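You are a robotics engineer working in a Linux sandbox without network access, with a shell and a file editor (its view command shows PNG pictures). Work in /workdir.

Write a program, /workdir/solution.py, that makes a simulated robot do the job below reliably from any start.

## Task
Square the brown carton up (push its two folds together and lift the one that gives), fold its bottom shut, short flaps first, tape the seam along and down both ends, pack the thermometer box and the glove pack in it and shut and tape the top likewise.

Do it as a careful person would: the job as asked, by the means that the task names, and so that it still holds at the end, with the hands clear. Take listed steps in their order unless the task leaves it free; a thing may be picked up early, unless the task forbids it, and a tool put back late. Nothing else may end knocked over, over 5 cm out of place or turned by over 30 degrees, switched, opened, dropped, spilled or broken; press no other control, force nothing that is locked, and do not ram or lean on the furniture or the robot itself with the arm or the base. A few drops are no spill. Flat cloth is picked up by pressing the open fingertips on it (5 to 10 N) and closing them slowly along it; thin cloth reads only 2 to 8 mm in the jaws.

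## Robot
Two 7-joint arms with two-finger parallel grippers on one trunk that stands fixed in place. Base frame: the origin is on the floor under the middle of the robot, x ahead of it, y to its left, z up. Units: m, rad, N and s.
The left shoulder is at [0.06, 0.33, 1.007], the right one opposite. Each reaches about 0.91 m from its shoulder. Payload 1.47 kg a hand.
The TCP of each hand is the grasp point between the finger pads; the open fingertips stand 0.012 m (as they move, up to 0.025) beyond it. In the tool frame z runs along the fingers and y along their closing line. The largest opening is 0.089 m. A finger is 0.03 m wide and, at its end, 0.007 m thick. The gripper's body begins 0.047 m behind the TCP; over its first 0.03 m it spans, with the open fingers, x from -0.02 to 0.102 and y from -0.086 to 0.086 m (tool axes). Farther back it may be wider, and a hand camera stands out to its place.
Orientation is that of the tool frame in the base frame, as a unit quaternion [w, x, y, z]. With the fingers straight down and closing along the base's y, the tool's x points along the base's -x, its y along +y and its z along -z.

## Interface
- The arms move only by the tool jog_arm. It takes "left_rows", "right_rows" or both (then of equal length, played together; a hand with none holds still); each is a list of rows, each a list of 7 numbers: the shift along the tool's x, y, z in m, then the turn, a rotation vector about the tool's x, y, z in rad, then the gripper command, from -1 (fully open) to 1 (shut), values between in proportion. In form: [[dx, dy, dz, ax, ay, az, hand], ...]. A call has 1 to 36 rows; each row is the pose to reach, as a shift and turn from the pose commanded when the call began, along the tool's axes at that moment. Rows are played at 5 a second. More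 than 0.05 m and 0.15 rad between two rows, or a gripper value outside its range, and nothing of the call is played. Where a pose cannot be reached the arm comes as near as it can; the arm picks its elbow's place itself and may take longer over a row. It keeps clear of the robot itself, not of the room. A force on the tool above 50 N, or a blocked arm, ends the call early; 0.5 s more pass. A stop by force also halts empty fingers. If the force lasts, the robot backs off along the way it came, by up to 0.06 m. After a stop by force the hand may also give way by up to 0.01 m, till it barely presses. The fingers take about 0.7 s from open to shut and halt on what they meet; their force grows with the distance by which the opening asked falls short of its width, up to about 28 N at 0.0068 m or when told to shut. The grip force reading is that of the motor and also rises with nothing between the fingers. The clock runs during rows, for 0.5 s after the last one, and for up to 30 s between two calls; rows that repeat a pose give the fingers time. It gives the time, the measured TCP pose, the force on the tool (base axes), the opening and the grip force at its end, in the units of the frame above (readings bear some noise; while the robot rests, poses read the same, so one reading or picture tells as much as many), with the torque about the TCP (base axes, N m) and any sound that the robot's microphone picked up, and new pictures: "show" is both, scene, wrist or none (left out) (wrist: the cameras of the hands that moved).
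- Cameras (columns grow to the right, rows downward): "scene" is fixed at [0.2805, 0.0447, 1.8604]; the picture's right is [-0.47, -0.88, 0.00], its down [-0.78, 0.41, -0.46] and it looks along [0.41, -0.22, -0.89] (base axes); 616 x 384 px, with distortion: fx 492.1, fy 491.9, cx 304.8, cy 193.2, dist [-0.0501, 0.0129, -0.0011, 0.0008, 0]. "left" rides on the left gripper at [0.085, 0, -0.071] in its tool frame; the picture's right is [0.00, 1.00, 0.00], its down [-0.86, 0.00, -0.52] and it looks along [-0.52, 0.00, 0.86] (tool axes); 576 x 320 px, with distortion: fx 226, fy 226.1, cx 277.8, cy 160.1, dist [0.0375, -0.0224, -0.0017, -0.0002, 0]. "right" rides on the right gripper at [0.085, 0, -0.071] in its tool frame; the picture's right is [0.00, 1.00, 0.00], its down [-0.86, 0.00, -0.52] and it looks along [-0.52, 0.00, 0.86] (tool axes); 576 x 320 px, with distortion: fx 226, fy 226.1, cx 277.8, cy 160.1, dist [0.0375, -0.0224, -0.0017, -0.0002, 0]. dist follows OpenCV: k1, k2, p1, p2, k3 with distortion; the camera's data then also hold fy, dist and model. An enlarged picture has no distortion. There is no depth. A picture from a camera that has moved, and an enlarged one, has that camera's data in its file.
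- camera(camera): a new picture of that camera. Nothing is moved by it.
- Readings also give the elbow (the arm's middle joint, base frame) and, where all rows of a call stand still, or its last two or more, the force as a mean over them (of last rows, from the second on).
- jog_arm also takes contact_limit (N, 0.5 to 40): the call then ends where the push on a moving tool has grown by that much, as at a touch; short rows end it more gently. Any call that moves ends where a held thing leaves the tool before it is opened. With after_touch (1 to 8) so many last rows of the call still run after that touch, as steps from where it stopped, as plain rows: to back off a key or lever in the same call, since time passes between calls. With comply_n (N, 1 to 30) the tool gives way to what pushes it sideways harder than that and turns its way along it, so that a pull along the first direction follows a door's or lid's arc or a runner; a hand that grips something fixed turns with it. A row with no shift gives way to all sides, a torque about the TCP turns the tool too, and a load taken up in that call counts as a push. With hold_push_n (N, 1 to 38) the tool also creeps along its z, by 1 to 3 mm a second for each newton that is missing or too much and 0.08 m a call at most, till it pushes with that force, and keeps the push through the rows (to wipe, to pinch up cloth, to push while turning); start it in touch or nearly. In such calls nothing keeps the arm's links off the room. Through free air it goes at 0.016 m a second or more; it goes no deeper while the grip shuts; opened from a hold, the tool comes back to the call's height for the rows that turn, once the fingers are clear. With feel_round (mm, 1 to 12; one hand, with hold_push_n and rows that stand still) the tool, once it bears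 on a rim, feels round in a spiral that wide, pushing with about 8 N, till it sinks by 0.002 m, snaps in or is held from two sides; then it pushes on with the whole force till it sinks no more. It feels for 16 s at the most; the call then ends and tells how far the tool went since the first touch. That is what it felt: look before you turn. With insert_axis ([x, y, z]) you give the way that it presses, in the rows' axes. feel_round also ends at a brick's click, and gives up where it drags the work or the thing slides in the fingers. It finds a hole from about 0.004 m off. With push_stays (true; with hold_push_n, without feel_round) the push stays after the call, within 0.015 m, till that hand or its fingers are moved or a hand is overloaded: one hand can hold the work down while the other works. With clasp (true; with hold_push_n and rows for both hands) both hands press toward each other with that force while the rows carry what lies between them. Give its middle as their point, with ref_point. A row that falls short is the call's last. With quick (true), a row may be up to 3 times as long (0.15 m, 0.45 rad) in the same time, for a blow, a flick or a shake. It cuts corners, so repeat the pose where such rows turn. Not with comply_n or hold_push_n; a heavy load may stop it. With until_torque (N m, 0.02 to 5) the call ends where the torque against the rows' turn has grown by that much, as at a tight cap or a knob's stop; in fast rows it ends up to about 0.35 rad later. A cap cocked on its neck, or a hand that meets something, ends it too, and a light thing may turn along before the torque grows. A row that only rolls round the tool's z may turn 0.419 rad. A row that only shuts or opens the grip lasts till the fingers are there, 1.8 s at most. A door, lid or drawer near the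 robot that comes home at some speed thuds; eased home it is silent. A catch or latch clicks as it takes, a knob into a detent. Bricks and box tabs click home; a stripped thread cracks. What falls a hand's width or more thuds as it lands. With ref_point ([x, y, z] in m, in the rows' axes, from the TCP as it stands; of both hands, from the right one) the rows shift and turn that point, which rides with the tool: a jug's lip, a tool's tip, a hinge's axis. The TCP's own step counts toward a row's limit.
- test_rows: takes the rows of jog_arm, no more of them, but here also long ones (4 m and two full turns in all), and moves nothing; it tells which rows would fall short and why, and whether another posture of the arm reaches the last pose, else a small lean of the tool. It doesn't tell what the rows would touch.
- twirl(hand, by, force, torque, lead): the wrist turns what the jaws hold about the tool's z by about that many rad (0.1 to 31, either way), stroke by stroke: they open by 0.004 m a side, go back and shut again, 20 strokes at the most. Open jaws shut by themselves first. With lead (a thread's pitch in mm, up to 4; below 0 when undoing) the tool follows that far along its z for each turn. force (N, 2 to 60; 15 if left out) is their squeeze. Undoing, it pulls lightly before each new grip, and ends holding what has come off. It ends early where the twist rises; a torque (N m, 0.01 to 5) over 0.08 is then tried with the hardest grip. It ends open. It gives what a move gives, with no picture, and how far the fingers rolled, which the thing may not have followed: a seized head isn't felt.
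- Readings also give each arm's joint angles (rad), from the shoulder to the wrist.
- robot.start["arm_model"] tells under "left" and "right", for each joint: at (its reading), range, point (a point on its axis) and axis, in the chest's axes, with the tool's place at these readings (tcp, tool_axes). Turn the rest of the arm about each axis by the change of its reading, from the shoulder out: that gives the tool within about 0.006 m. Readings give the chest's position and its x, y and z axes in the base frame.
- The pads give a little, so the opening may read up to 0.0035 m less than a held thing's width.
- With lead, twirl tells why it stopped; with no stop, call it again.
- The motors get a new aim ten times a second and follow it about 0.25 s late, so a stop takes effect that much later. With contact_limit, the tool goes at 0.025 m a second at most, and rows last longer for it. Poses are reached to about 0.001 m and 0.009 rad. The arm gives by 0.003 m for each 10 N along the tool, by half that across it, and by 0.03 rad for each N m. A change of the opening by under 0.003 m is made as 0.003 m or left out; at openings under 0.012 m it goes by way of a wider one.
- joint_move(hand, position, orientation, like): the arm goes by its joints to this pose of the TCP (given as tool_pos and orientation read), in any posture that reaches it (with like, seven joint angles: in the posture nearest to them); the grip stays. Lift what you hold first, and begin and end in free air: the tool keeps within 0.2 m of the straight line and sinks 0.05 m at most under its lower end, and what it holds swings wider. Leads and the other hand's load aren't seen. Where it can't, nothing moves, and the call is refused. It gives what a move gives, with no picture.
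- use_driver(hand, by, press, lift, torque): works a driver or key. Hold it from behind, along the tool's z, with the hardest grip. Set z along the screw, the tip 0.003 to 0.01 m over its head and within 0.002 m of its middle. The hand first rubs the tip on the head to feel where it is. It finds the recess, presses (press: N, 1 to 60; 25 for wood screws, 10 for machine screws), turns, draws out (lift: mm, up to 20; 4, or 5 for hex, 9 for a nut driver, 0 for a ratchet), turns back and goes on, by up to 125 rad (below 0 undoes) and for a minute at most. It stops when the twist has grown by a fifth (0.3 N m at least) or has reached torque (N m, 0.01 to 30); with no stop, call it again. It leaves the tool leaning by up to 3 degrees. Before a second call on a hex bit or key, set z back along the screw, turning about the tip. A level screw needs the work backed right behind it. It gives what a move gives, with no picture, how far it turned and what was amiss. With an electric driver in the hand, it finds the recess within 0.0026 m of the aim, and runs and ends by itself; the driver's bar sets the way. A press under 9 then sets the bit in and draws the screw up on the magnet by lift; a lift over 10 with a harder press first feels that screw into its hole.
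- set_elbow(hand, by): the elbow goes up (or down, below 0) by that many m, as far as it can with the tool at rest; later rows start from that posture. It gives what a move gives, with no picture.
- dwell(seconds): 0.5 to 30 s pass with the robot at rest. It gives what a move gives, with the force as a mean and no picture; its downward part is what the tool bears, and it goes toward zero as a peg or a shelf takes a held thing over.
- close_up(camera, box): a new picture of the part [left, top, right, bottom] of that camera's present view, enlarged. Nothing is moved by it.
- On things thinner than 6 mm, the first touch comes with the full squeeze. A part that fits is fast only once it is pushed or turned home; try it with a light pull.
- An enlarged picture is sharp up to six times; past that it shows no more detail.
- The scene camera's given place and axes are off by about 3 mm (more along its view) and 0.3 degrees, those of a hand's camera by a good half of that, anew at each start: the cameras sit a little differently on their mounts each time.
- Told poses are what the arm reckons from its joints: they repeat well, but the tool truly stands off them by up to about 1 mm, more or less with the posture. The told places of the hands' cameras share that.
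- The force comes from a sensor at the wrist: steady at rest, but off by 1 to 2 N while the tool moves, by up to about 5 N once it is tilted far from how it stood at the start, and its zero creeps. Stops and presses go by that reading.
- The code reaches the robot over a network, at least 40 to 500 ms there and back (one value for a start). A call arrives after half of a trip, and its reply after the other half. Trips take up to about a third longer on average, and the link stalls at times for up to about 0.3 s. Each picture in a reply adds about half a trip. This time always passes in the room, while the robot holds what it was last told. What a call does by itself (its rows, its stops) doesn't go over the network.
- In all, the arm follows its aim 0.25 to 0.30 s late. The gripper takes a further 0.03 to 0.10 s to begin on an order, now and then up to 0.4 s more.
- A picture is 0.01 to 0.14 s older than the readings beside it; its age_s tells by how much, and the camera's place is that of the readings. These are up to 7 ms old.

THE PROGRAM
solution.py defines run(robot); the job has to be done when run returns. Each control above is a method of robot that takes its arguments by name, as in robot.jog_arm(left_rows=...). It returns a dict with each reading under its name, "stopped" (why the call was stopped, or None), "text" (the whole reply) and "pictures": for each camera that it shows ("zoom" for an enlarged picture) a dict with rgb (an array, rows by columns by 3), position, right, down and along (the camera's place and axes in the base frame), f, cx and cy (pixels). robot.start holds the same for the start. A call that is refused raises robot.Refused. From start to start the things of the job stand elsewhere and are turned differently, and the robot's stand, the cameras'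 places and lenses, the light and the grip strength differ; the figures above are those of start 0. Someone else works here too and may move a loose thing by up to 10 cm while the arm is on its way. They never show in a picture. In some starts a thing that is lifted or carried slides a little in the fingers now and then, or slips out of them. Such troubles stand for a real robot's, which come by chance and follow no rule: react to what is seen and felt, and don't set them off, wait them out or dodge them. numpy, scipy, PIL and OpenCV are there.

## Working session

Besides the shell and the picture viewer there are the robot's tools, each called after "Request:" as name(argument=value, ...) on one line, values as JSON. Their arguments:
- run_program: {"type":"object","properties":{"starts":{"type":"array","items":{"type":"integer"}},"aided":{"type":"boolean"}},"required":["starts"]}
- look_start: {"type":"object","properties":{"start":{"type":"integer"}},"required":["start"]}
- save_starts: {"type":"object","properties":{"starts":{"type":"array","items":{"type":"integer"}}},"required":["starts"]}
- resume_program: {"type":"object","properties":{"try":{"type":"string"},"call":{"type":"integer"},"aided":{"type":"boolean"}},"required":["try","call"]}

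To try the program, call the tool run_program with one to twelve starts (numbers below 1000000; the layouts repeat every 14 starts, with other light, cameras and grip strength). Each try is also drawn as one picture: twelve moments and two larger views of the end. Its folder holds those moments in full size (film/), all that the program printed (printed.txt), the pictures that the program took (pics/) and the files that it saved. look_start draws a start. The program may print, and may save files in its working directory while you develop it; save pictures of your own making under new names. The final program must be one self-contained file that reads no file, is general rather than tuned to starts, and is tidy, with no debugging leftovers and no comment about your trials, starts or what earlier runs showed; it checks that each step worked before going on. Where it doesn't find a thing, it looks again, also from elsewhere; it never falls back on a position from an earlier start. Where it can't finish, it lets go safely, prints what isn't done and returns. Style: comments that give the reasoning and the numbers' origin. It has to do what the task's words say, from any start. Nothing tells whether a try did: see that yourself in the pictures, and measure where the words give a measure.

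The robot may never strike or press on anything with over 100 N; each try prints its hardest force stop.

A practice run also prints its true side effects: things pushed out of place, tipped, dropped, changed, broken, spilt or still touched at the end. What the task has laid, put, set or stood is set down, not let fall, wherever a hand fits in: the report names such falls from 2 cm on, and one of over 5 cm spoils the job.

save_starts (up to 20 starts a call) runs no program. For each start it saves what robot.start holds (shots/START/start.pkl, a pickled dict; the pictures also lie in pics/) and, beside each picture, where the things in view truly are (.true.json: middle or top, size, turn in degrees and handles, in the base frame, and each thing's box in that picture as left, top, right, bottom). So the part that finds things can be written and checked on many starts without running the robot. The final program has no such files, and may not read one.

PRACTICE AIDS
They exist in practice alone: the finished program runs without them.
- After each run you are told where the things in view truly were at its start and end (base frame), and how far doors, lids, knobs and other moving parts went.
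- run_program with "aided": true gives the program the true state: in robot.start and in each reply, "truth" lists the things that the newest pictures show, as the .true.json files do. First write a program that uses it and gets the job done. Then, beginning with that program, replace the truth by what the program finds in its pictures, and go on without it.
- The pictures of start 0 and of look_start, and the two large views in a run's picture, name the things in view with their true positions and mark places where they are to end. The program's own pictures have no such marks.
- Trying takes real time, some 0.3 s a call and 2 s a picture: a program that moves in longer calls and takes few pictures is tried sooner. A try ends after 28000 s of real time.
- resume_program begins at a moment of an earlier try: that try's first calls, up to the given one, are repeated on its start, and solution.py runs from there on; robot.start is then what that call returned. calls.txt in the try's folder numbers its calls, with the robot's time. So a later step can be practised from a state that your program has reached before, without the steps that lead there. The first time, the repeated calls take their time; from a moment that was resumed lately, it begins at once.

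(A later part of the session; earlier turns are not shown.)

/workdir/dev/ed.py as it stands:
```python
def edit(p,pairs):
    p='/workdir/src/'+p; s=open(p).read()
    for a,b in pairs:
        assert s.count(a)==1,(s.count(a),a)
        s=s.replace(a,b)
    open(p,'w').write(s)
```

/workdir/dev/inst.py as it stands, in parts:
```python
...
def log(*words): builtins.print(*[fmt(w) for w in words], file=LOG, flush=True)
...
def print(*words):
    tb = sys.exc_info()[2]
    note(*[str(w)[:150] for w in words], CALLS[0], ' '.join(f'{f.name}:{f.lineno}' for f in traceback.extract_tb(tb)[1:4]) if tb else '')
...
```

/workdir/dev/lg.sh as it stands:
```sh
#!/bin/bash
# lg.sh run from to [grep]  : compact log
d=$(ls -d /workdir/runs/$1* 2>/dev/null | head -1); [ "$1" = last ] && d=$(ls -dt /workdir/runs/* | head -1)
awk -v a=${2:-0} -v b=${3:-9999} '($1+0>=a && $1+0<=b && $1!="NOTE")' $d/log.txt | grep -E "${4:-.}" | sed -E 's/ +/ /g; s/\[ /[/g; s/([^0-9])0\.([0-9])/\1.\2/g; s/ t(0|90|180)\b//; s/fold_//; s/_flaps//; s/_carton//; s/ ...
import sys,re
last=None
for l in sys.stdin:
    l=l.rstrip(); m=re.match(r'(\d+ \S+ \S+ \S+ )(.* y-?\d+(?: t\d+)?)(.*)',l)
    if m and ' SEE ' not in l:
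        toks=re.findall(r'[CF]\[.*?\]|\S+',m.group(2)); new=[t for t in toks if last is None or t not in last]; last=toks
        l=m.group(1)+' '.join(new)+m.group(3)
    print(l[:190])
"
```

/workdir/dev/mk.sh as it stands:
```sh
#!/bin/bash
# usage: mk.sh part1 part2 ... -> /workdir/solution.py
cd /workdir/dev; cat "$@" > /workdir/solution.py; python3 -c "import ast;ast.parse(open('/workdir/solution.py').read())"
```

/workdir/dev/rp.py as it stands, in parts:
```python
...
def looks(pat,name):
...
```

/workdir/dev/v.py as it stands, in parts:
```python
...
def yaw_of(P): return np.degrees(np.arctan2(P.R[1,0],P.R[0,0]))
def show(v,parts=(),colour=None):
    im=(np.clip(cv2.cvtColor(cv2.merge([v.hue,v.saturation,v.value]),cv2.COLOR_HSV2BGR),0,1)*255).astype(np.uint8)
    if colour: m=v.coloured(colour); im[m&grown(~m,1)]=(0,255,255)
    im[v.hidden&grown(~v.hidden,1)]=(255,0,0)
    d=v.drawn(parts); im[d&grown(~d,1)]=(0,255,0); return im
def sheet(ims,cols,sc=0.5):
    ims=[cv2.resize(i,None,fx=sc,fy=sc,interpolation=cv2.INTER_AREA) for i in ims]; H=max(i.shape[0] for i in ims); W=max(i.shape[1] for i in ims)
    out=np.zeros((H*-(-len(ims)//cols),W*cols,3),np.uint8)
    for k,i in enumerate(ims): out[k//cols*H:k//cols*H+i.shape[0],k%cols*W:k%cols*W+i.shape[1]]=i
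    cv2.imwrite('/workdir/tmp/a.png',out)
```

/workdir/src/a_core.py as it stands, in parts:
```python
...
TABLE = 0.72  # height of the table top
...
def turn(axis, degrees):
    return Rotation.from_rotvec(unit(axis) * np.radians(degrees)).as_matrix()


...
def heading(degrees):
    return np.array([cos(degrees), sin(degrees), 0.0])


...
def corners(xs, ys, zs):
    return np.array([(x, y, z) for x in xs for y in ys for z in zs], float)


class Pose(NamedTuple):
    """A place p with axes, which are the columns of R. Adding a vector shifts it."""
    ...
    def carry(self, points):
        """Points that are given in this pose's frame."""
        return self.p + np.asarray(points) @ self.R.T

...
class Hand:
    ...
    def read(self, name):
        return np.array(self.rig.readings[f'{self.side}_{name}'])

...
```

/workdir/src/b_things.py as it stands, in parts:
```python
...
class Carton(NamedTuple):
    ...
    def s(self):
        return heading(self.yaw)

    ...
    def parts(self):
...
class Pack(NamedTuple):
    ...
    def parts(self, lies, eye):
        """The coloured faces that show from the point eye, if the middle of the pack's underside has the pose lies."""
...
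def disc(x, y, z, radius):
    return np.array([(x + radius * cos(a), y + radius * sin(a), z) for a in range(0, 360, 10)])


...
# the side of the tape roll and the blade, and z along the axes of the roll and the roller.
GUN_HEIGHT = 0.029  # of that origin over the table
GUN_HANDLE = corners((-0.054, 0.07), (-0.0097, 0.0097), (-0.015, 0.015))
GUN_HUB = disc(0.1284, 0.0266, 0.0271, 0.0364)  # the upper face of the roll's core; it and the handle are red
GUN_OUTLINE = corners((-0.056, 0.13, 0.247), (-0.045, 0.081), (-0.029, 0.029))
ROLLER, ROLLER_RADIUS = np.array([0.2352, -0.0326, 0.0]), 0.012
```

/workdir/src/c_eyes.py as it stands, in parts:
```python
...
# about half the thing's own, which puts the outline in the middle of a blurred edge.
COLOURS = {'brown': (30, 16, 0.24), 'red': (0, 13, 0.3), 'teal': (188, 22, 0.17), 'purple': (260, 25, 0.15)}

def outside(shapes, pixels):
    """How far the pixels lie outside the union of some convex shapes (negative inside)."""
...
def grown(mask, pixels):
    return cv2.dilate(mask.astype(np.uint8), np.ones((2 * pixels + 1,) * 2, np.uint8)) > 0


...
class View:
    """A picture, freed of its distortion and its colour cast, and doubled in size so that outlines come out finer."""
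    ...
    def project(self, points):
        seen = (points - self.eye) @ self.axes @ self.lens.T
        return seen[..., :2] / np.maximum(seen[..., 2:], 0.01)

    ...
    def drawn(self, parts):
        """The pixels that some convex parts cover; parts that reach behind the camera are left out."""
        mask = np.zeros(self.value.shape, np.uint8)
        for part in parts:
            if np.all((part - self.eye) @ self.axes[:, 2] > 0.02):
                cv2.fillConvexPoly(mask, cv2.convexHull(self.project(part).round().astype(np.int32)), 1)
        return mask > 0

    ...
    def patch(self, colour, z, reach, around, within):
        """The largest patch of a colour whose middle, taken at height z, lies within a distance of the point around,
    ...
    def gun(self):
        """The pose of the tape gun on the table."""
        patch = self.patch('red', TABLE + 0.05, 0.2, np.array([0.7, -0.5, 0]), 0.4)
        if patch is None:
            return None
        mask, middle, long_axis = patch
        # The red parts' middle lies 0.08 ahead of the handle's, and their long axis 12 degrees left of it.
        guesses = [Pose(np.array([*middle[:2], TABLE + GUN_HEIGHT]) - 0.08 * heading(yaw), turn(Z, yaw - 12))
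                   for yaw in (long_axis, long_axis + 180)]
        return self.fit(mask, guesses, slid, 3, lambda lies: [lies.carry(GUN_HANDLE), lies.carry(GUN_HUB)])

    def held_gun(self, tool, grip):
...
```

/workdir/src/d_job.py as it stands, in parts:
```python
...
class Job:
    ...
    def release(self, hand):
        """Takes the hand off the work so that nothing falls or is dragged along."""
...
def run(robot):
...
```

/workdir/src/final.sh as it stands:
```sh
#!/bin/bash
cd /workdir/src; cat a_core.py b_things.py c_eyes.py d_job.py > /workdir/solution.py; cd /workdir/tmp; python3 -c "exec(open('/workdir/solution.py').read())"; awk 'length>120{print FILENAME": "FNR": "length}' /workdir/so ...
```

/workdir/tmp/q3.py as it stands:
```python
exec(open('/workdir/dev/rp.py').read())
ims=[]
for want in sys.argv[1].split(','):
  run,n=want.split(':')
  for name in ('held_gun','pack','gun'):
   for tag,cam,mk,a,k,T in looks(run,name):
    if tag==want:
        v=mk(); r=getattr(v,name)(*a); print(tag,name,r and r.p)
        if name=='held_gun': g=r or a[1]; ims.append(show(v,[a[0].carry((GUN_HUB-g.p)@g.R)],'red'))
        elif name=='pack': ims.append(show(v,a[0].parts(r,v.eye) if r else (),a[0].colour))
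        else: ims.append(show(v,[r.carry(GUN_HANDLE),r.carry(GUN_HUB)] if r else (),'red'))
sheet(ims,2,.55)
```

```bash
cd /workdir; dev/lg.sh 059_start137 148 190 'Gun|gun' | sed -E 's/[a-z][BT]-?[0-9]+ ?//g; s/sk[0-9]+ ?//; s/(Th|Gl)\([^)]*\) ?//g' | grep -E "Gun|gun|STOP"; python3 - <<'E'
import subprocess,re
ns=[l.split()[2] for l in open('/workdir/runs/059_start137/log.txt') if re.search(r'SEE \d+ \w+ gun',l)][2:4]
print(subprocess.run(['python3','/workdir/tmp/q3.py',','.join('059_start137:'+n for n in ns)],capture_output=True,text=True).stdout)
E
```

```text
148 take:1345 [2,-1,12]41 [0,1,0]60 Gun(.727,-.607,.749,-5,0) C[.594 -.186 .841] y155
149 SEE 12 right gun [.634 -.614 .749] y-5.3 | [[.632 -.615 .749]] -5.
150 take:1354 [1,0,12]41 [0,1,0]60 Gun(.727,-.607,.749,-5,0)
151 take:1355 [1,-1,13]41 [0,0,0]60 Gun(.727,-.607,.749,-5,0)
152 take:1355 [1,-1,12]41 [0,1,1]22 Gun(.727,-.605,.749,-6,0)
153 fetch_gun:1138 [2,-1,5]40 [0,1,0]0 Gun(.704,-.701,.766,-18,90) thud STOP  9 (right hand): the held thing left
154 fetch_gun:1138 [4,-1,17]42 [0,1,0]0 Gun(.704,-.701,.766,-18,90)
155 release:1391 [-1,1,4]40 [0,0,0]0 Gun(.704,-.701,.766,-18,90)
156 let_go:1400 [0,0,0]40 [0,0,0]0 Gun(.704,-.701,.766,-18,90) STOP  3 (left hand): the held thing left
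157 let_go:1400 [0,0,0]40 [0,0,0]0 Gun(.704,-.701,.766,-18,90)
158 let_go:1400 [-1,0,0]40 [0,0,0]0 Gun(.704,-.701,.766,-18,90)
175 take:1337 [1,-1,12]41 [0,0,0]89 Gun(.704,-.701,.766,-18,90) C[.592 -.182 .841] y154
176 SEE 14 right gun None
178 SEE 15 right gun None
179 take:1337 [1,0,12]41 [0,0,0]89 Gun(.704,-.701,.766,-18,90)
180 SEE 16 right gun None
182 SEE 17 scene gun None
059_start137:14 gun None
059_start137:15 gun None
```

View /workdir/tmp/a.png

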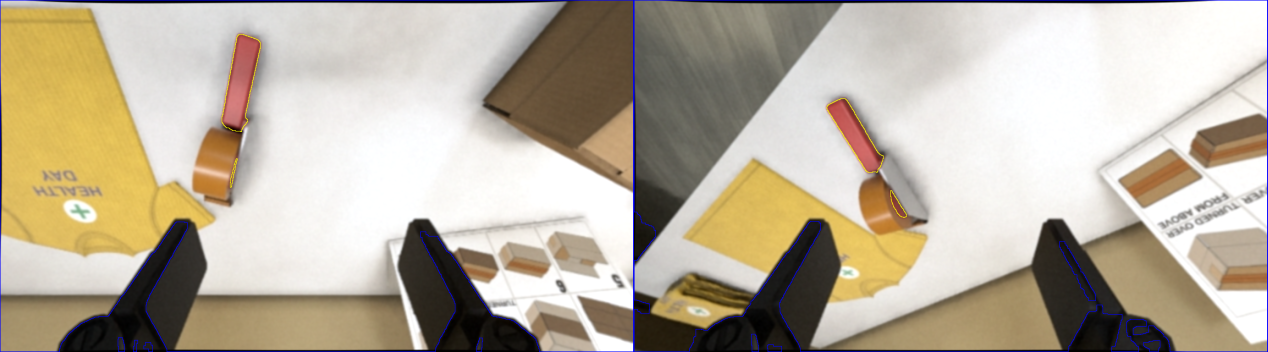

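```bash
cd /workdir
cd src; python3 - <<'E'
exec(open('/workdir/dev/ed.py').read())
edit('b_things.py',[("""GUN_HEIGHT = 0.029  # of that origin over the table
""",""),
("""GUN_OUTLINE = corners((-0.056, 0.13, 0.247), (-0.045, 0.081), (-0.029, 0.029))
ROLLER, ROLLER_RADIUS = np.array([0.2352, -0.0326, 0.0]), 0.012""",
"""GUN_ROLL = np.vstack([disc(0.1284, 0.0266, z, 0.054) for z in (-0.024, 0.024)])
ROLLER, ROLLER_RADIUS = np.array([0.2352, -0.0326, 0.0]), 0.012
# A gun that has fallen may also rest on its roller, on its hub or on its roll. For each of these quarter turns
# about its length: the rise of its nose and the height of its origin.
GUN_RESTS = {0: (0, 0.029), 90: (7, 0.0165), 180: (0, 0.029), 270: (22, 0.03)}


def resting_gun(place, yaw, roll):
    rise, height = GUN_RESTS[roll]
    return Pose(np.array([*place[:2], TABLE + height]), turn(Z, yaw) @ turn(Y, -rise) @ turn(X, roll))""")])
edit('c_eyes.py',[("""COLOURS = {'brown': (30, 16, 0.24), 'red': (0, 13, 0.3), 'teal': (188, 22, 0.17), 'purple': (260, 25, 0.15)}""",
"""COLOURS = {'brown': (30, 16, 0.24), 'red': (0, 13, 0.3), 'orange': (25, 12, 0.45),
           'teal': (188, 22, 0.17), 'purple': (260, 25, 0.15)}"""),
("""        guesses = [Pose(np.array([*middle[:2], TABLE + GUN_HEIGHT]) - 0.08 * heading(yaw), turn(Z, yaw - 12))
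                   for yaw in (long_axis, long_axis + 180)]
        return self.fit(mask, guesses, slid, 3, lambda lies: [lies.carry(GUN_HANDLE), lies.carry(GUN_HUB)])
""","""        guesses = [resting_gun(middle - 0.08 * heading(yaw), yaw - 12, 0) for yaw in (long_axis, long_axis + 180)]
        lies = self.fit(mask, guesses, slid, 3, lambda lies: [lies.carry(GUN_HANDLE), lies.carry(GUN_HUB)])
        roll = self.patch('orange', TABLE + 0.06, 0.1, middle, 0.2)
        if lies is not None or roll is None:
            return lies
        # If it has tumbled, little of the hub shows, and the orange roll has to tell how it rests.
        yaw = np.degrees(np.arctan2(*(roll[1] - middle)[1::-1]))
        guesses = [resting_gun(roll[1] - 0.13 * heading(yaw), yaw, turned) for turned in (90, 180, 270)]
        return self.fit(mask | roll[0], guesses, slid, 3, lambda lies: [lies.carry(GUN_HANDLE), lies.carry(GUN_ROLL)])
""")])
E
grep -n "GUN_OUTLINE\|GUN_HEIGHT" *.py; cd ..; cat > tmp/q4.py <<'E'
exec(open('/workdir/dev/rp.py').read())
_fit=View.fit
def fit(s,mask,guesses,varied,n,parts):
    if len(guesses)==3:
        s.m=mask
        for g in guesses:
            r=_fit(s,mask,[g],varied,n,parts)
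            if r is None: print('  -',end=''); continue
            o=np.argwhere(mask&grown(~mask,1))[:,::-1].astype(float); d=s.drawn(parts(r)); mi=outside(map(s.project,parts(r)),o)
            print('  %.2f/%.2f/%.2f'%(np.mean(1-1/(1+(mi/3)**2)),np.sum(d&~mask)/d.sum(),np.mean(~grown(d,3)[mask])),end='')
    return _fit(s,mask,guesses,varied,n,parts)
View.fit=fit
ims=[]; lo,hi=map(int,sys.argv[2:4])
for tag,cam,mk,a,k,T in looks(sys.argv[1],'gun'):
    if lo<=int(tag.split(':')[1])<=hi:
        v=mk(); r=v.gun(); t=[x for x in T if x['name']=='red tape gun']
        print(' ',tag,cam,r and (r.p,round(yaw_of(r)),r.R[2].round(1)),t and (t[0].get('handles'),t[0]['centre'][2],t[0]['yaw'],t[0].get('tilt')))
        im=show(v,[r.carry(GUN_HANDLE),r.carry(GUN_ROLL)] if r else (),'orange'); c=v.project(np.array(t[0]['centre'])).astype(int) if t else (500,300); x0,y0=max(0,c[0]-170),max(0,c[1]-170); ims.append(im[y0:y0+340,x0:x0+340])
sheet(ims,4,.9)
E
python3 tmp/q4.py 059_start137 14 17
```

```text
  0.45/0.14/0.04  -  0.56/0.15/0.05  059_start137:14 right (array([ 0.615, -0.678,  0.736]), -18, array([0.1, 1. , 0. ])) ([[0.617, -0.673, 0.738]], 0.766, -18.0, 90)
  0.39/0.21/0.01  0.65/0.29/0.12  0.60/0.25/0.05  059_start137:15 right (array([ 0.614, -0.677,  0.736]), -18, array([0.1, 1. , 0. ])) ([[0.617, -0.673, 0.738]], 0.766, -18.0, 90)
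  0.54/0.14/0.08  -  0.59/0.14/0.07  059_start137:16 right (array([ 0.617, -0.678,  0.736]), -19, array([0.1, 1. , 0. ])) ([[0.617, -0.673, 0.738]], 0.766, -18.0, 90)
  059_start137:17 scene None []
```

View /workdir/tmp/a.png

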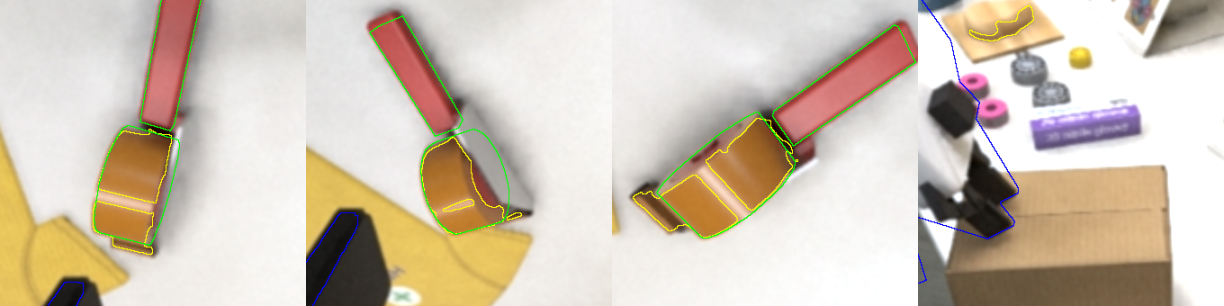

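```bash
cd /workdir; ls; ls src; wc -l src/*.py; cat src/final.sh; cat src/mk.sh; ls dev tmp | head -80
```

```text
dev
pics
runs
shots
solution.py
src
start0
tmp
a_core.py
b_things.py
c_eyes.py
d_job.py
final.sh
mk.sh
old
  436 src/a_core.py
  119 src/b_things.py
  279 src/c_eyes.py
  599 src/d_job.py
 1433 total
#!/bin/bash
cd /workdir/src; cat a_core.py b_things.py c_eyes.py d_job.py > /workdir/solution.py; cd /workdir/tmp; python3 -c "exec(open('/workdir/solution.py').read())"; awk 'length>120{print FILENAME": "FNR": "length}' /workdir/solution.py
#!/bin/bash
cd /workdir/src; cat a_core.py b_things.py c_eyes.py d_job.py ../dev/inst.py "$@" ../dev/s6.py ../dev/tail.py > /workdir/solution.py; cd /workdir/tmp; python3 -c "exec(open('/workdir/solution.py').read())"
dev:
base.py
c1.py
e1.py
e10.py
e11.py
e12.py
e13.py
e14.py
e15.py
e16.py
e17.py
e18.py
e19.py
e2.py
e20.py
e21.py
e22.py
e23.py
e24.py
e3.py
e4.py
e5.py
e6.py
e7.py
e8.py
e9.py
ed.py
geo.py
gun.py
inst.py
kin.py
lg.sh
mk.sh
mock.py
mont.py
off.py
pr.sh
res.py
rp.py
s6.py
tail.py
tr.py
v.py
v2.py
v3.py
v4.py
v5.py
v6.py
v7.py

tmp:
a.png
b.png
c_eyes.bak
col.pkl
d1.py
d2.py
d3.py
d4.py
d5.py
log.txt
q1.py
q2.py
q3.py
q4.py
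q5.py
t1.py
t2.py
t3.py
t4.py
t5.py
x.py
```

```bash
cd /workdir/src; cat a_core.py b_things.py
```

```text
"""Squares a flat carton up, shuts and tapes its bottom, packs two things in it, and shuts and tapes its top.

The job is a list of steps. Each step first looks at the carton and tells whether its aim is reached; if not, it does
the next thing toward it and is called again. So a thing that was moved, a grip that slipped and a flap that sprang
back are all met in the same way: the hands let go, look, and go on from what is there.

Lengths are in m and forces in N. Angles are in degrees, except those of the joints and of Pose.apart.
"""
import itertools
import math
import re
from typing import NamedTuple

import cv2
import numpy as np
from scipy.ndimage import binary_fill_holes
from scipy.spatial.transform import Rotation

X, Y, Z = np.eye(3)
TABLE = 0.72  # height of the table top
OPEN, SHUT = 0.0887, 0.0  # openings of the jaws
CAMERA = np.array([0.085, 0, -0.071])  # a hand's camera, in the tool frame


class Trouble(Exception):
    """Something did not work."""


class NoWay(Trouble):
    """A hand cannot get to a place."""


# ------------------------------------------------------------------------------------------------------------
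# Geometry
# ------------------------------------------------------------------------------------------------------------

def sin(degrees):
    return math.sin(math.radians(degrees))


def cos(degrees):
    return math.cos(math.radians(degrees))


def unit(v):
    return np.asarray(v, float) / np.linalg.norm(v)


def turn(axis, degrees):
    return Rotation.from_rotvec(unit(axis) * np.radians(degrees)).as_matrix()


def rotvec(R):
    return cv2.Rodrigues(R)[0].ravel()


def heading(degrees):
    return np.array([cos(degrees), sin(degrees), 0.0])


def frame(z, x):
    """Axes with the given z, and with their x as near to the given x as can be."""
    z = unit(z)
    x = unit(x - z * (z @ x))
    return np.column_stack([x, np.cross(z, x), z])


def leaning(toward, degrees, camera):
    """Tool axes with the fingers down, the wrist leaning toward one side and the camera (tool x) toward another."""
    return frame(-Z * cos(degrees) - unit(toward) * sin(degrees), camera)


def corners(xs, ys, zs):
    return np.array([(x, y, z) for x in xs for y in ys for z in zs], float)


class Pose(NamedTuple):
    """A place p with axes, which are the columns of R. Adding a vector shifts it."""
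    p: np.ndarray
    R: np.ndarray

    def __add__(self, shift):
        return Pose(self.p + shift, self.R)

    def __sub__(self, shift):
        return Pose(self.p - shift, self.R)

    def back(self, distance):
        """Drawn back along its z, which for a tool runs along the fingers."""
        return self - distance * self.R[:, 2]

    def about(self, centre, axis, degrees):
        Q = turn(axis, degrees)
        return Pose(centre + Q @ (self.p - centre), Q @ self.R)

    def toward(self, other, share):
        return Pose(self.p + share * (other.p - self.p),
                    self.R @ cv2.Rodrigues(share * rotvec(self.R.T @ other.R))[0])

    def apart(self, other):
        """The distance and the angle (rad) to another pose."""
        return np.linalg.norm(other.p - self.p), np.linalg.norm(rotvec(self.R.T @ other.R))

    def carry(self, points):
        """Points that are given in this pose's frame."""
        return self.p + np.asarray(points) @ self.R.T

    def holding(self, inner):
        """A pose that is given in this pose's frame."""
        return Pose(self.carry(inner.p), self.R @ inner.R)


def put(point, R, on):
    """The tool pose with axes R that brings the tool's own point to the place on."""
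    return Pose(on - R @ np.asarray(point, float), R)


# ------------------------------------------------------------------------------------------------------------
# The robot
# ------------------------------------------------------------------------------------------------------------

EDGE = 0.016  # from a finger's middle to its edge, along the tool's x; a leaning finger touches with that edge


def tip(opening):
    """How far the fingertips stand beyond the TCP. The fingers swing on links, so they reach farther when shut."""
    return float(np.interp(opening, [0, 0.03, 0.045, 0.06, 0.075, OPEN], [0.0245, 0.0245, 0.023, 0.0208, 0.017, 0.012]))


def hand_parts(opening):
    """Convex parts in the tool frame that hold the hand: its body, camera, plug and wrist, and both fingers."""
    half, end = opening / 2, tip(opening)
    knuckle = 0.064 + 0.25 * opening  # 0.086 when open
    finger = ((half, -0.03), (half, end), (half + 0.007, end), (half + 0.034, end - 0.06),
              (knuckle, -0.065), (0, -0.075))
    return [corners((-0.037, 0.037), (-0.05, 0.05), (-0.075, -0.155)),
            corners((0.08, 0.115), (-0.02, 0.02), (-0.07, -0.10)),
            corners((-0.057, -0.03), (-0.017, 0.017), (-0.083, -0.118)),
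            corners((-0.04, 0.04), (-0.04, 0.04), (-0.155, -0.29)),
            *(np.array([(x, side * y, z) for x in (-EDGE, EDGE) for y, z in finger]) for side in (-1, 1))]


class Chain:
    """An arm's kinematics. They serve to begin each stroke in a posture in which no joint will run into its limit."""

    NATURAL = np.array([0, 0.3, 0, 1.3, 0, 1.0, 0])  # elbow and wrist bent, the rolls in the middle of their ranges

    def __init__(self, start, side):
        model = start['arm_model'][side]
        self.chest = Pose(np.array(start['chest position']), np.array(start['chest axes']).T)
        self.at, self.points = np.array(model['at']), np.array(model['point'])
        self.low, self.high = np.array(model['range']).T
        self.axes = np.array([unit(a) for a in model['axis']])
        self.tool = Pose(np.array(model['tcp']), Rotation.from_matrix(np.array(model['tool_axes']).T).as_matrix())

    def forward(self, q):
        """The tool's pose at the joint angles q, and each joint's point and axis."""
        shift, R = self.chest
        points, axes = np.empty((7, 3)), np.empty((7, 3))
        for i, angle in enumerate(q - self.at):
            points[i], axes[i] = R @ self.points[i] + shift, R @ self.axes[i]
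            R = R @ cv2.Rodrigues(self.axes[i] * angle)[0]
            shift = points[i] - R @ self.points[i]
        return Pose(R @ self.tool.p + shift, R @ self.tool.R), points, axes

    def solve(self, pose, q, rounds=60):
        """Joint angles near q that give the pose and keep 0.1 rad off their limits, or None (damped least squares)."""
        low, high = self.low + 0.1, self.high - 0.1
        q = np.clip(q, low, high)
        for _ in range(rounds):
            now, points, axes = self.forward(q)
            miss = np.r_[pose.p - now.p, 0.25 * rotvec(pose.R @ now.R.T)]  # a turn counts at the hand's length
            if miss @ miss < 1e-8:
                return q
            J = np.vstack([np.cross(axes, now.p - points).T, 0.25 * axes.T])
            for _ in range(2):
                step = J.T @ np.linalg.solve(J @ J.T + 1e-4 * np.eye(6), miss)
                stuck = ((q <= low) & (step < 0)) | ((q >= high) & (step > 0))
                if not stuck.any():
                    break
                J[:, stuck] = 0
            q = np.clip(q + step * min(1, 0.4 / (np.abs(step).max() + 1e-9)), low, high)
        return None

    def follow(self, q, poses):
        """The joint angles at each pose if the tool goes straight through them from q without a jump, else None."""
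        postures, last = [], self.forward(q)[0]
        for pose in poses:
            distance, angle = last.apart(pose)
            count = int(max(distance / 0.05, angle / 0.2)) + 1
            for k in range(1, count + 1):
                new = self.solve(last.toward(pose, k / count), q, 25)
                if new is None or np.abs(new - q).max() > 0.8:
                    return None
                q = new
            postures.append(q)
            last = pose
        return np.array(postures)

    def posture(self, poses):
        """The most natural joint angles at the first pose from which the other poses can be followed."""
        seeds = self.NATURAL + np.random.default_rng(0).normal(size=(20, 7)) * [0.5, 0.3, 0.5, 0.4, 1.2, 0.6, 1.5]
        best, lowest = None, np.inf
        for seed in seeds:
            q = self.solve(poses[0], seed)
            path = None if q is None else self.follow(q, poses)
            if path is not None:
                cost = np.mean(((path - self.NATURAL) * [1, 1, 1, 0.5, 0.5, 0.5, 0.4]) ** 2)
                if cost < lowest:
                    best, lowest = q, cost
        if best is None:
            raise NoWay('a place is out of reach')
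        return best


class Hand:
    """One arm. aim is the pose last commanded; the tool stands off it by as much as the arm gives to a push."""

    def __init__(self, rig, side):
        self.rig, self.side = rig, side
        self.chain = Chain(rig.robot.start, side)
        self.aim, self.opening = self.pose, self.width
        self.zero = np.zeros(3)
        self.holds, self.held_width = None, 0.0  # the name and width of what is between the fingers
        self.way_back = []  # poses by which a thing that is carried gets back to the table
        # High, beside the trunk and short of the table: out of the other arm's way and of the cameras' views.
        self.home = Pose(np.array([0.36, 0.42 if side == 'left' else -0.42, 1.08]), frame(-Z, -X))

    def read(self, name):
        return np.array(self.rig.readings[f'{self.side}_{name}'])

    @property
    def pose(self):
        w, x, y, z = self.read('orientation')
        return Pose(self.read('tool_pos'), Rotation.from_quat([x, y, z, w]).as_matrix())

    @property
    def width(self):
        return float(self.read('grip_width'))

    @property
    def joints(self):
        return self.read('joint angles')

    @property
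    def force(self):
        return self.read('wrist_force') - self.zero

    def tare(self):
        """The force sensor's zero creeps and changes with the tilt, so it is taken anew before each touch."""
        self.zero = self.read('wrist_force')

    def arm_parts(self):
        """Convex parts that hold the whole arm, whose links are up to 0.12 thick."""
        joints, thick = self.chain.forward(self.joints)[1], corners(*[(-0.06, 0.06)] * 3)
        return ([np.vstack([a + thick, b + thick]) for a, b in zip(joints, joints[1:])] +
                [self.pose.carry(part) for part in hand_parts(self.width)])

    def points(self, pose):
        """The corners of the hand if it stood at the pose."""
        return pose.carry(np.vstack(hand_parts(self.opening)))

    def move(self, *poses, **options):
        return self.rig.move({self: poses}, **options)

    def jaws(self, opening):
        self.opening, self.holds = opening, None
        self.move(self.aim, rest=3)  # four rows last 0.8 s; the fingers take 0.7 s

    def grip(self, name, width, tolerance):
        """Shuts the jaws; tells whether they have halted on something of that width."""
        self.jaws(SHUT)
        if abs(self.width - width) < tolerance:
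            self.holds, self.held_width = name, self.width
        return self.holds is not None

    def touch(self, goal, force=3.0):
        """Goes slowly toward the goal; tells whether it has met something on the way."""
        return self.move(goal, step=0.003, contact_limit=force)

    def press(self, way, force, stiffness=1500.0):
        """Advances till the tool pushes along way with that force; stiffness (N/m) is that of arm and work together."""
        start = self.aim
        for _ in range(9):
            missing = force + self.force @ way
            if abs(missing) < 0.12 * force:
                return
            goal = self.aim + way * np.clip(missing / stiffness, -0.008, 0.008)
            if (goal.p - start.p) @ way > 0.03:
                raise Trouble(f'the {self.side} hand finds nothing firm to press on')
            self.move(goal, step=0.003, rest=2)

    def rise(self):
        """Goes straight up till the hand is clear of the things on the table, and sets the jaws."""
        height = next((up for up in np.arange(0, 0.2, 0.01) if self.rig.free(self.points(self.aim + up * Z))), 0.2)
        if height or abs(self.width - self.opening) > 0.005:
            self.move(self.aim + height * Z, rest=2)

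    def go(self, *poses):
        """Travels by the joints to the first pose, in a posture from which the others can be followed."""
        goal = self.chain.posture(poses)
        self.rise()
        for vias in self.detours(goal):
            stops = [self.joints, *vias, goal]
            way = [a + share * (b - a) for a, b in zip(stops, stops[1:]) for share in np.linspace(0.08, 0.92, 12)]
            if all(self.rig.free(self.points(self.chain.forward(q)[0])) for q in way):
                try:
                    for q in vias:
                        self.joint_move(self.chain.forward(q)[0], q)
                    return self.joint_move(poses[0], goal)
                except self.rig.robot.Refused:  # the robot sees that this way meets itself
                    continue
        raise NoWay(f'the {self.side} hand has no free way')

    def detours(self, goal):
        """Lists of postures to pass on the way to the goal: none, then ever higher and nearer ones, then home."""
        yield []
        here, there = self.chain.forward(self.joints)[0], self.chain.forward(goal)[0]
        for shift in (0.08 * Z, 0.16 * Z - 0.05 * X, 0.2 * Z - 0.15 * X):
            vias = []
            for share in (0.33, 0.67):
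                q = self.joints + share * (goal - self.joints)
                vias.append(self.chain.solve(Pose(here.toward(there, share).p + shift, self.chain.forward(q)[0].R), q))
            if all(q is not None for q in vias):
                yield vias
        yield [self.chain.posture([self.home])]

    def joint_move(self, pose, like):
        x, y, z, w = Rotation.from_matrix(pose.R).as_quat().tolist()
        reply = self.rig.take(self.rig.robot.joint_move(hand=self.side, position=pose.p.tolist(),
                                                        orientation=[w, x, y, z], like=like.tolist()))
        self.aim = self.pose if reply['stopped'] else pose
        if reply['stopped']:
            raise Trouble(reply['stopped'])

    def park(self):
        if np.linalg.norm(self.aim.p - self.home.p) > 0.02:
            self.go(self.home)

    def swing(self, *poses):
        """Carries a load straight to the first pose, for a posture from which the others can be followed.

        Through a large turn the tool goes as the joints would take it, since the shortest turn may meet their limits.
        """
        way = []
        if self.aim.apart(poses[0])[1] > 1:
            start, goal = self.joints, self.chain.posture(poses)
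            way = [Pose(self.aim.toward(poses[0], share).p, self.chain.forward(start + share * (goal - start))[0].R)
                   for share in np.linspace(0, 1, 13)[1:-1]]
        self.move(*way, poses[0])


class Rig:
    """Both arms, the newest readings, and the carton as it was last seen or left."""

    def __init__(self, robot):
        self.robot, self.readings = robot, dict(robot.start)
        self.carton = None
        self.hands = self.left, self.right = Hand(self, 'left'), Hand(self, 'right')

    def take(self, reply):
        self.readings.update(reply)
        return reply

    def tare(self):
        for hand in self.hands:
            hand.tare()

    def free(self, points):
        """Whether the points are clear of the carton, of the low things (0.06) and of those at the table's back."""
        x, _, z = points.T
        if np.any((x > 0.44) & (z < TABLE + 0.065)) or np.any((x > 0.9) & (z < TABLE + 0.3)):
            return False
        return self.carton is None or not self.carton.near(points, 0.015)

    def move(self, goals, step=0.04, rest=0, **options):
        """Moves the hands together, straight through their lists of poses; tells whether a contact limit ended it.

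        A row lasts 0.2 s and goes step at most; rest more rows stand still, so that the force is read at rest.
        """
        rows = {hand: [] for hand in goals}
        last = {hand: hand.aim for hand in goals}
        for k in range(max(map(len, goals.values()))):
            ahead = {hand: poses[min(k, len(poses) - 1)] for hand, poses in goals.items()}
            spans = [last[hand].apart(ahead[hand]) for hand in goals]
            count = max(1, *(math.ceil(max(way / step, angle / min(0.12, 12 * step))) for way, angle in spans))
            for hand in goals:
                rows[hand] += [last[hand].toward(ahead[hand], i / count) for i in range(1, count + 1)]
            last = ahead
        return self.play({hand: rows[hand] + [last[hand]] * rest for hand in goals}, options)

    def approach(self, goals, force=8):
        """Moves slowly into a place that ought to be free, and backs out if it is not."""
        starts = {hand: [hand.aim] for hand in goals}
        if self.move(goals, step=0.005, rest=2, contact_limit=force):
            self.move(starts, step=0.02)
            raise Trouble('something is in the way')

    def play(self, rows, options):
        """Plays lists of poses of equal length, 36 to a call."""
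        while any(rows.values()):
            reply = self.take(self.robot.jog_arm(**options, **{
                f'{hand.side}_rows': [[*(hand.aim.R.T @ (pose.p - hand.aim.p)).tolist(),
                                       *rotvec(hand.aim.R.T @ pose.R).tolist(),
                                       max(-1.0, 1 - 2 * hand.opening / OPEN)] for pose in poses[:36]]
                for hand, poses in rows.items()}))
            stop, played = reply['stopped'] or '', 36
            short = [key for key in reply if key.startswith(('left hand', 'right hand'))]  # rows that fell short
            # A stop makes both hands aim at where they are, which would end the press of one that is not moving.
            pressing = {hand: [hand.aim] for hand in self.hands
                        if stop and hand not in rows and hand.aim.apart(hand.pose)[0] > 0.002}
            for hand in self.hands:
                if stop or any(key.startswith(hand.side) for key in short):
                    hand.aim = hand.pose
                elif hand in rows:
                    hand.aim = rows[hand][:36][-1]
            if pressing:
                self.move(pressing, rest=1)
            self.check_loads()
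            if short:
                raise NoWay(f'{short[0]}: {reply[short[0]]}')
            if 'left the tool' in stop:  # also said of empty fingers that come away from what they pressed on
                played = int(re.search(r'row (\d+)', stop).group(1)) if 'row ' in stop else 36
            elif stop and 'contact_limit' in options:
                return True
            elif stop:
                raise Trouble(stop)
            rows = {hand: poses[played:] for hand, poses in rows.items()}
        return False

    def check_loads(self):
        """The jaws go on shutting when what they held is gone."""
        for hand in self.hands:
            if hand.holds and hand.width < 0.4 * hand.held_width:
                name, hand.holds = hand.holds, None
                raise Trouble(f'the {name} has slipped out of the {hand.side} hand')


# ------------------------------------------------------------------------------------------------------------
# The things
# ------------------------------------------------------------------------------------------------------------

# The carton's measures: long and short wall from crease to crease, wall height, flap length, card thickness.
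LENGTH, WIDTH, WALL, FLAP, CARD = 0.2135, 0.1435, 0.101, 0.07, 0.0035
SLOT = 0.005  # by which a flap ends short of each corner
# Its three attitudes, each named by the height of the face that is shut next: none when it lies on a long wall,
# flap + wall + card when it stands on its open top flaps, wall + card above and below when it stands on its bottom.
LYING, BOTTOM_UP, UPRIGHT = 0.0, 0.1745, 0.106
UNFOLDED, FOLDED = (0, 0, 0, 0), (90, 90, 90, 90)


def slab(a, b, reach):
    """The corners of a piece of card that has the edge a-b and extends from it by the vector reach."""
    half = unit(np.cross(b - a, reach)) * CARD / 2
    return np.array([point + side for point in (a, b, a + reach, b + reach) for side in (half, -half)])


class Carton(NamedTuple):
    """The carton. s runs along its long walls, n is level and a quarter turn to the left of s.

    Standing, s points toward the robot's left shoulder: the near end is at +s, the far end at -s, the left
    wall at -n and the right wall at +n. Lying, s points to the right and the bottom flaps face the robot.
    """
    centre: np.ndarray  # the point of the table under the middle of the four walls
    yaw: float  # heading of s
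    deck: float
    skew: float = 90.0  # angle from the long to the short walls: 2 when flat, 90 when square
    flaps: tuple = UNFOLDED  # inward bends of the upper flaps: left, near, right, far

    @property
    def s(self):
        return heading(self.yaw)

    @property
    def n(self):
        return heading(self.yaw + 90)

    @property
    def body(self):
        """The middle of the four walls, with axes along the long walls, across them and toward the upper flaps."""
        if self.deck == LYING:
            return Pose(self.centre + (WIDTH * sin(self.skew) + CARD) / 2 * Z, np.column_stack([self.s, Z, -self.n]))
        return Pose(self.centre + (self.deck - CARD - WALL / 2) * Z, turn(Z, self.yaw))

    @property
    def play(self):
        """By how much its skew and its flaps may well be off. Flat, they cannot move; taped, it keeps its skew."""
        if self.deck == LYING:
            return (1, 0.1) if self.skew < 5 else (15, 3)
        return (15, 14) if self.deck == BOTTOM_UP else (2, 14)

    def at(self, s, n, z):
        """A point given from the middle of the deck."""
        return self.centre + s * self.s + n * self.n + (self.deck + z) * Z

    def parts(self):
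        across = WIDTH / 2 * heading(self.skew)
        creases = [a * LENGTH / 2 * X + b * across for a, b in ((-1, -1), (1, -1), (1, 1), (-1, 1))]
        pieces = []
        for k, bend in enumerate(self.flaps):
            a, b = creases[k], creases[(k + 1) % 4]
            inward = unit(np.cross(Z, b - a))
            hinge = (WALL / 2 - CARD * (k % 2)) * Z  # the short flaps hinge one card lower, to lie under the long ones
            inset = SLOT * unit(b - a)
            pieces += [slab(a - WALL / 2 * Z, b - WALL / 2 * Z, WALL * Z),
                       slab(a + inset + hinge, b - inset + hinge, FLAP * (cos(bend) * Z + sin(bend) * inward)),
                       slab(a + inset - hinge, b - inset - hinge, FLAP * (inward if self.deck == UPRIGHT else -Z))]
        return self.body.carry(pieces)

    def near(self, points, margin):
        """Whether any of the points comes within margin of the box around the carton."""
        axes = turn(Z, self.yaw)
        own, others = self.parts().reshape(-1, 3) @ axes, points @ axes
        return np.any(np.all((others > own.min(axis=0) - margin) & (others < own.max(axis=0) + margin), axis=1))


class Pack(NamedTuple):
    """A box to be packed. Its sides and the right half of its top bear its colour, the left half is white."""
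    name: str
    colour: str
    length: float
    width: float
    height: float

    def parts(self, lies, eye):
        """The coloured faces that show from the point eye, if the middle of the pack's underside has the pose lies."""
        xs, ys, zs = (-self.length / 2, self.length / 2), (-self.width / 2, self.width / 2), (0, self.height)
        eye = (eye - lies.p) @ lies.R
        faces = [corners(xs, (ys[0], 0), zs[1:])]
        faces += [corners([x], ys, zs) for x in xs if eye[0] / x > 1]
        faces += [corners(xs, [y], zs) for y in ys if eye[1] / y > 1]
        return lies.carry(faces)


PACKS = (Pack('thermometer box', 'teal', 0.17, 0.056, 0.04), Pack('glove pack', 'purple', 0.16, 0.054, 0.038))


def disc(x, y, z, radius):
    return np.array([(x + radius * cos(a), y + radius * sin(a), z) for a in range(0, 360, 10)])


# The tape gun lies on its side. Its own frame has the origin in the handle's middle, x toward the nose, y toward
# the side of the tape roll and the blade, and z along the axes of the roll and the roller.
GUN_HANDLE = corners((-0.054, 0.07), (-0.0097, 0.0097), (-0.015, 0.015))
GUN_HUB = disc(0.1284, 0.0266, 0.0271, 0.0364)  # the upper face of the roll's core; it and the handle are red
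GUN_ROLL = np.vstack([disc(0.1284, 0.0266, z, 0.054) for z in (-0.024, 0.024)])
ROLLER, ROLLER_RADIUS = np.array([0.2352, -0.0326, 0.0]), 0.012
# A gun that has fallen may also rest on its roller, on its hub or on its roll. For each of these quarter turns
# about its length: the rise of its nose and the height of its origin.
GUN_RESTS = {0: (0, 0.029), 90: (7, 0.0165), 180: (0, 0.029), 270: (22, 0.03)}


def resting_gun(place, yaw, roll):
    rise, height = GUN_RESTS[roll]
    return Pose(np.array([*place[:2], TABLE + height]), turn(Z, yaw) @ turn(Y, -rise) @ turn(X, roll))
```

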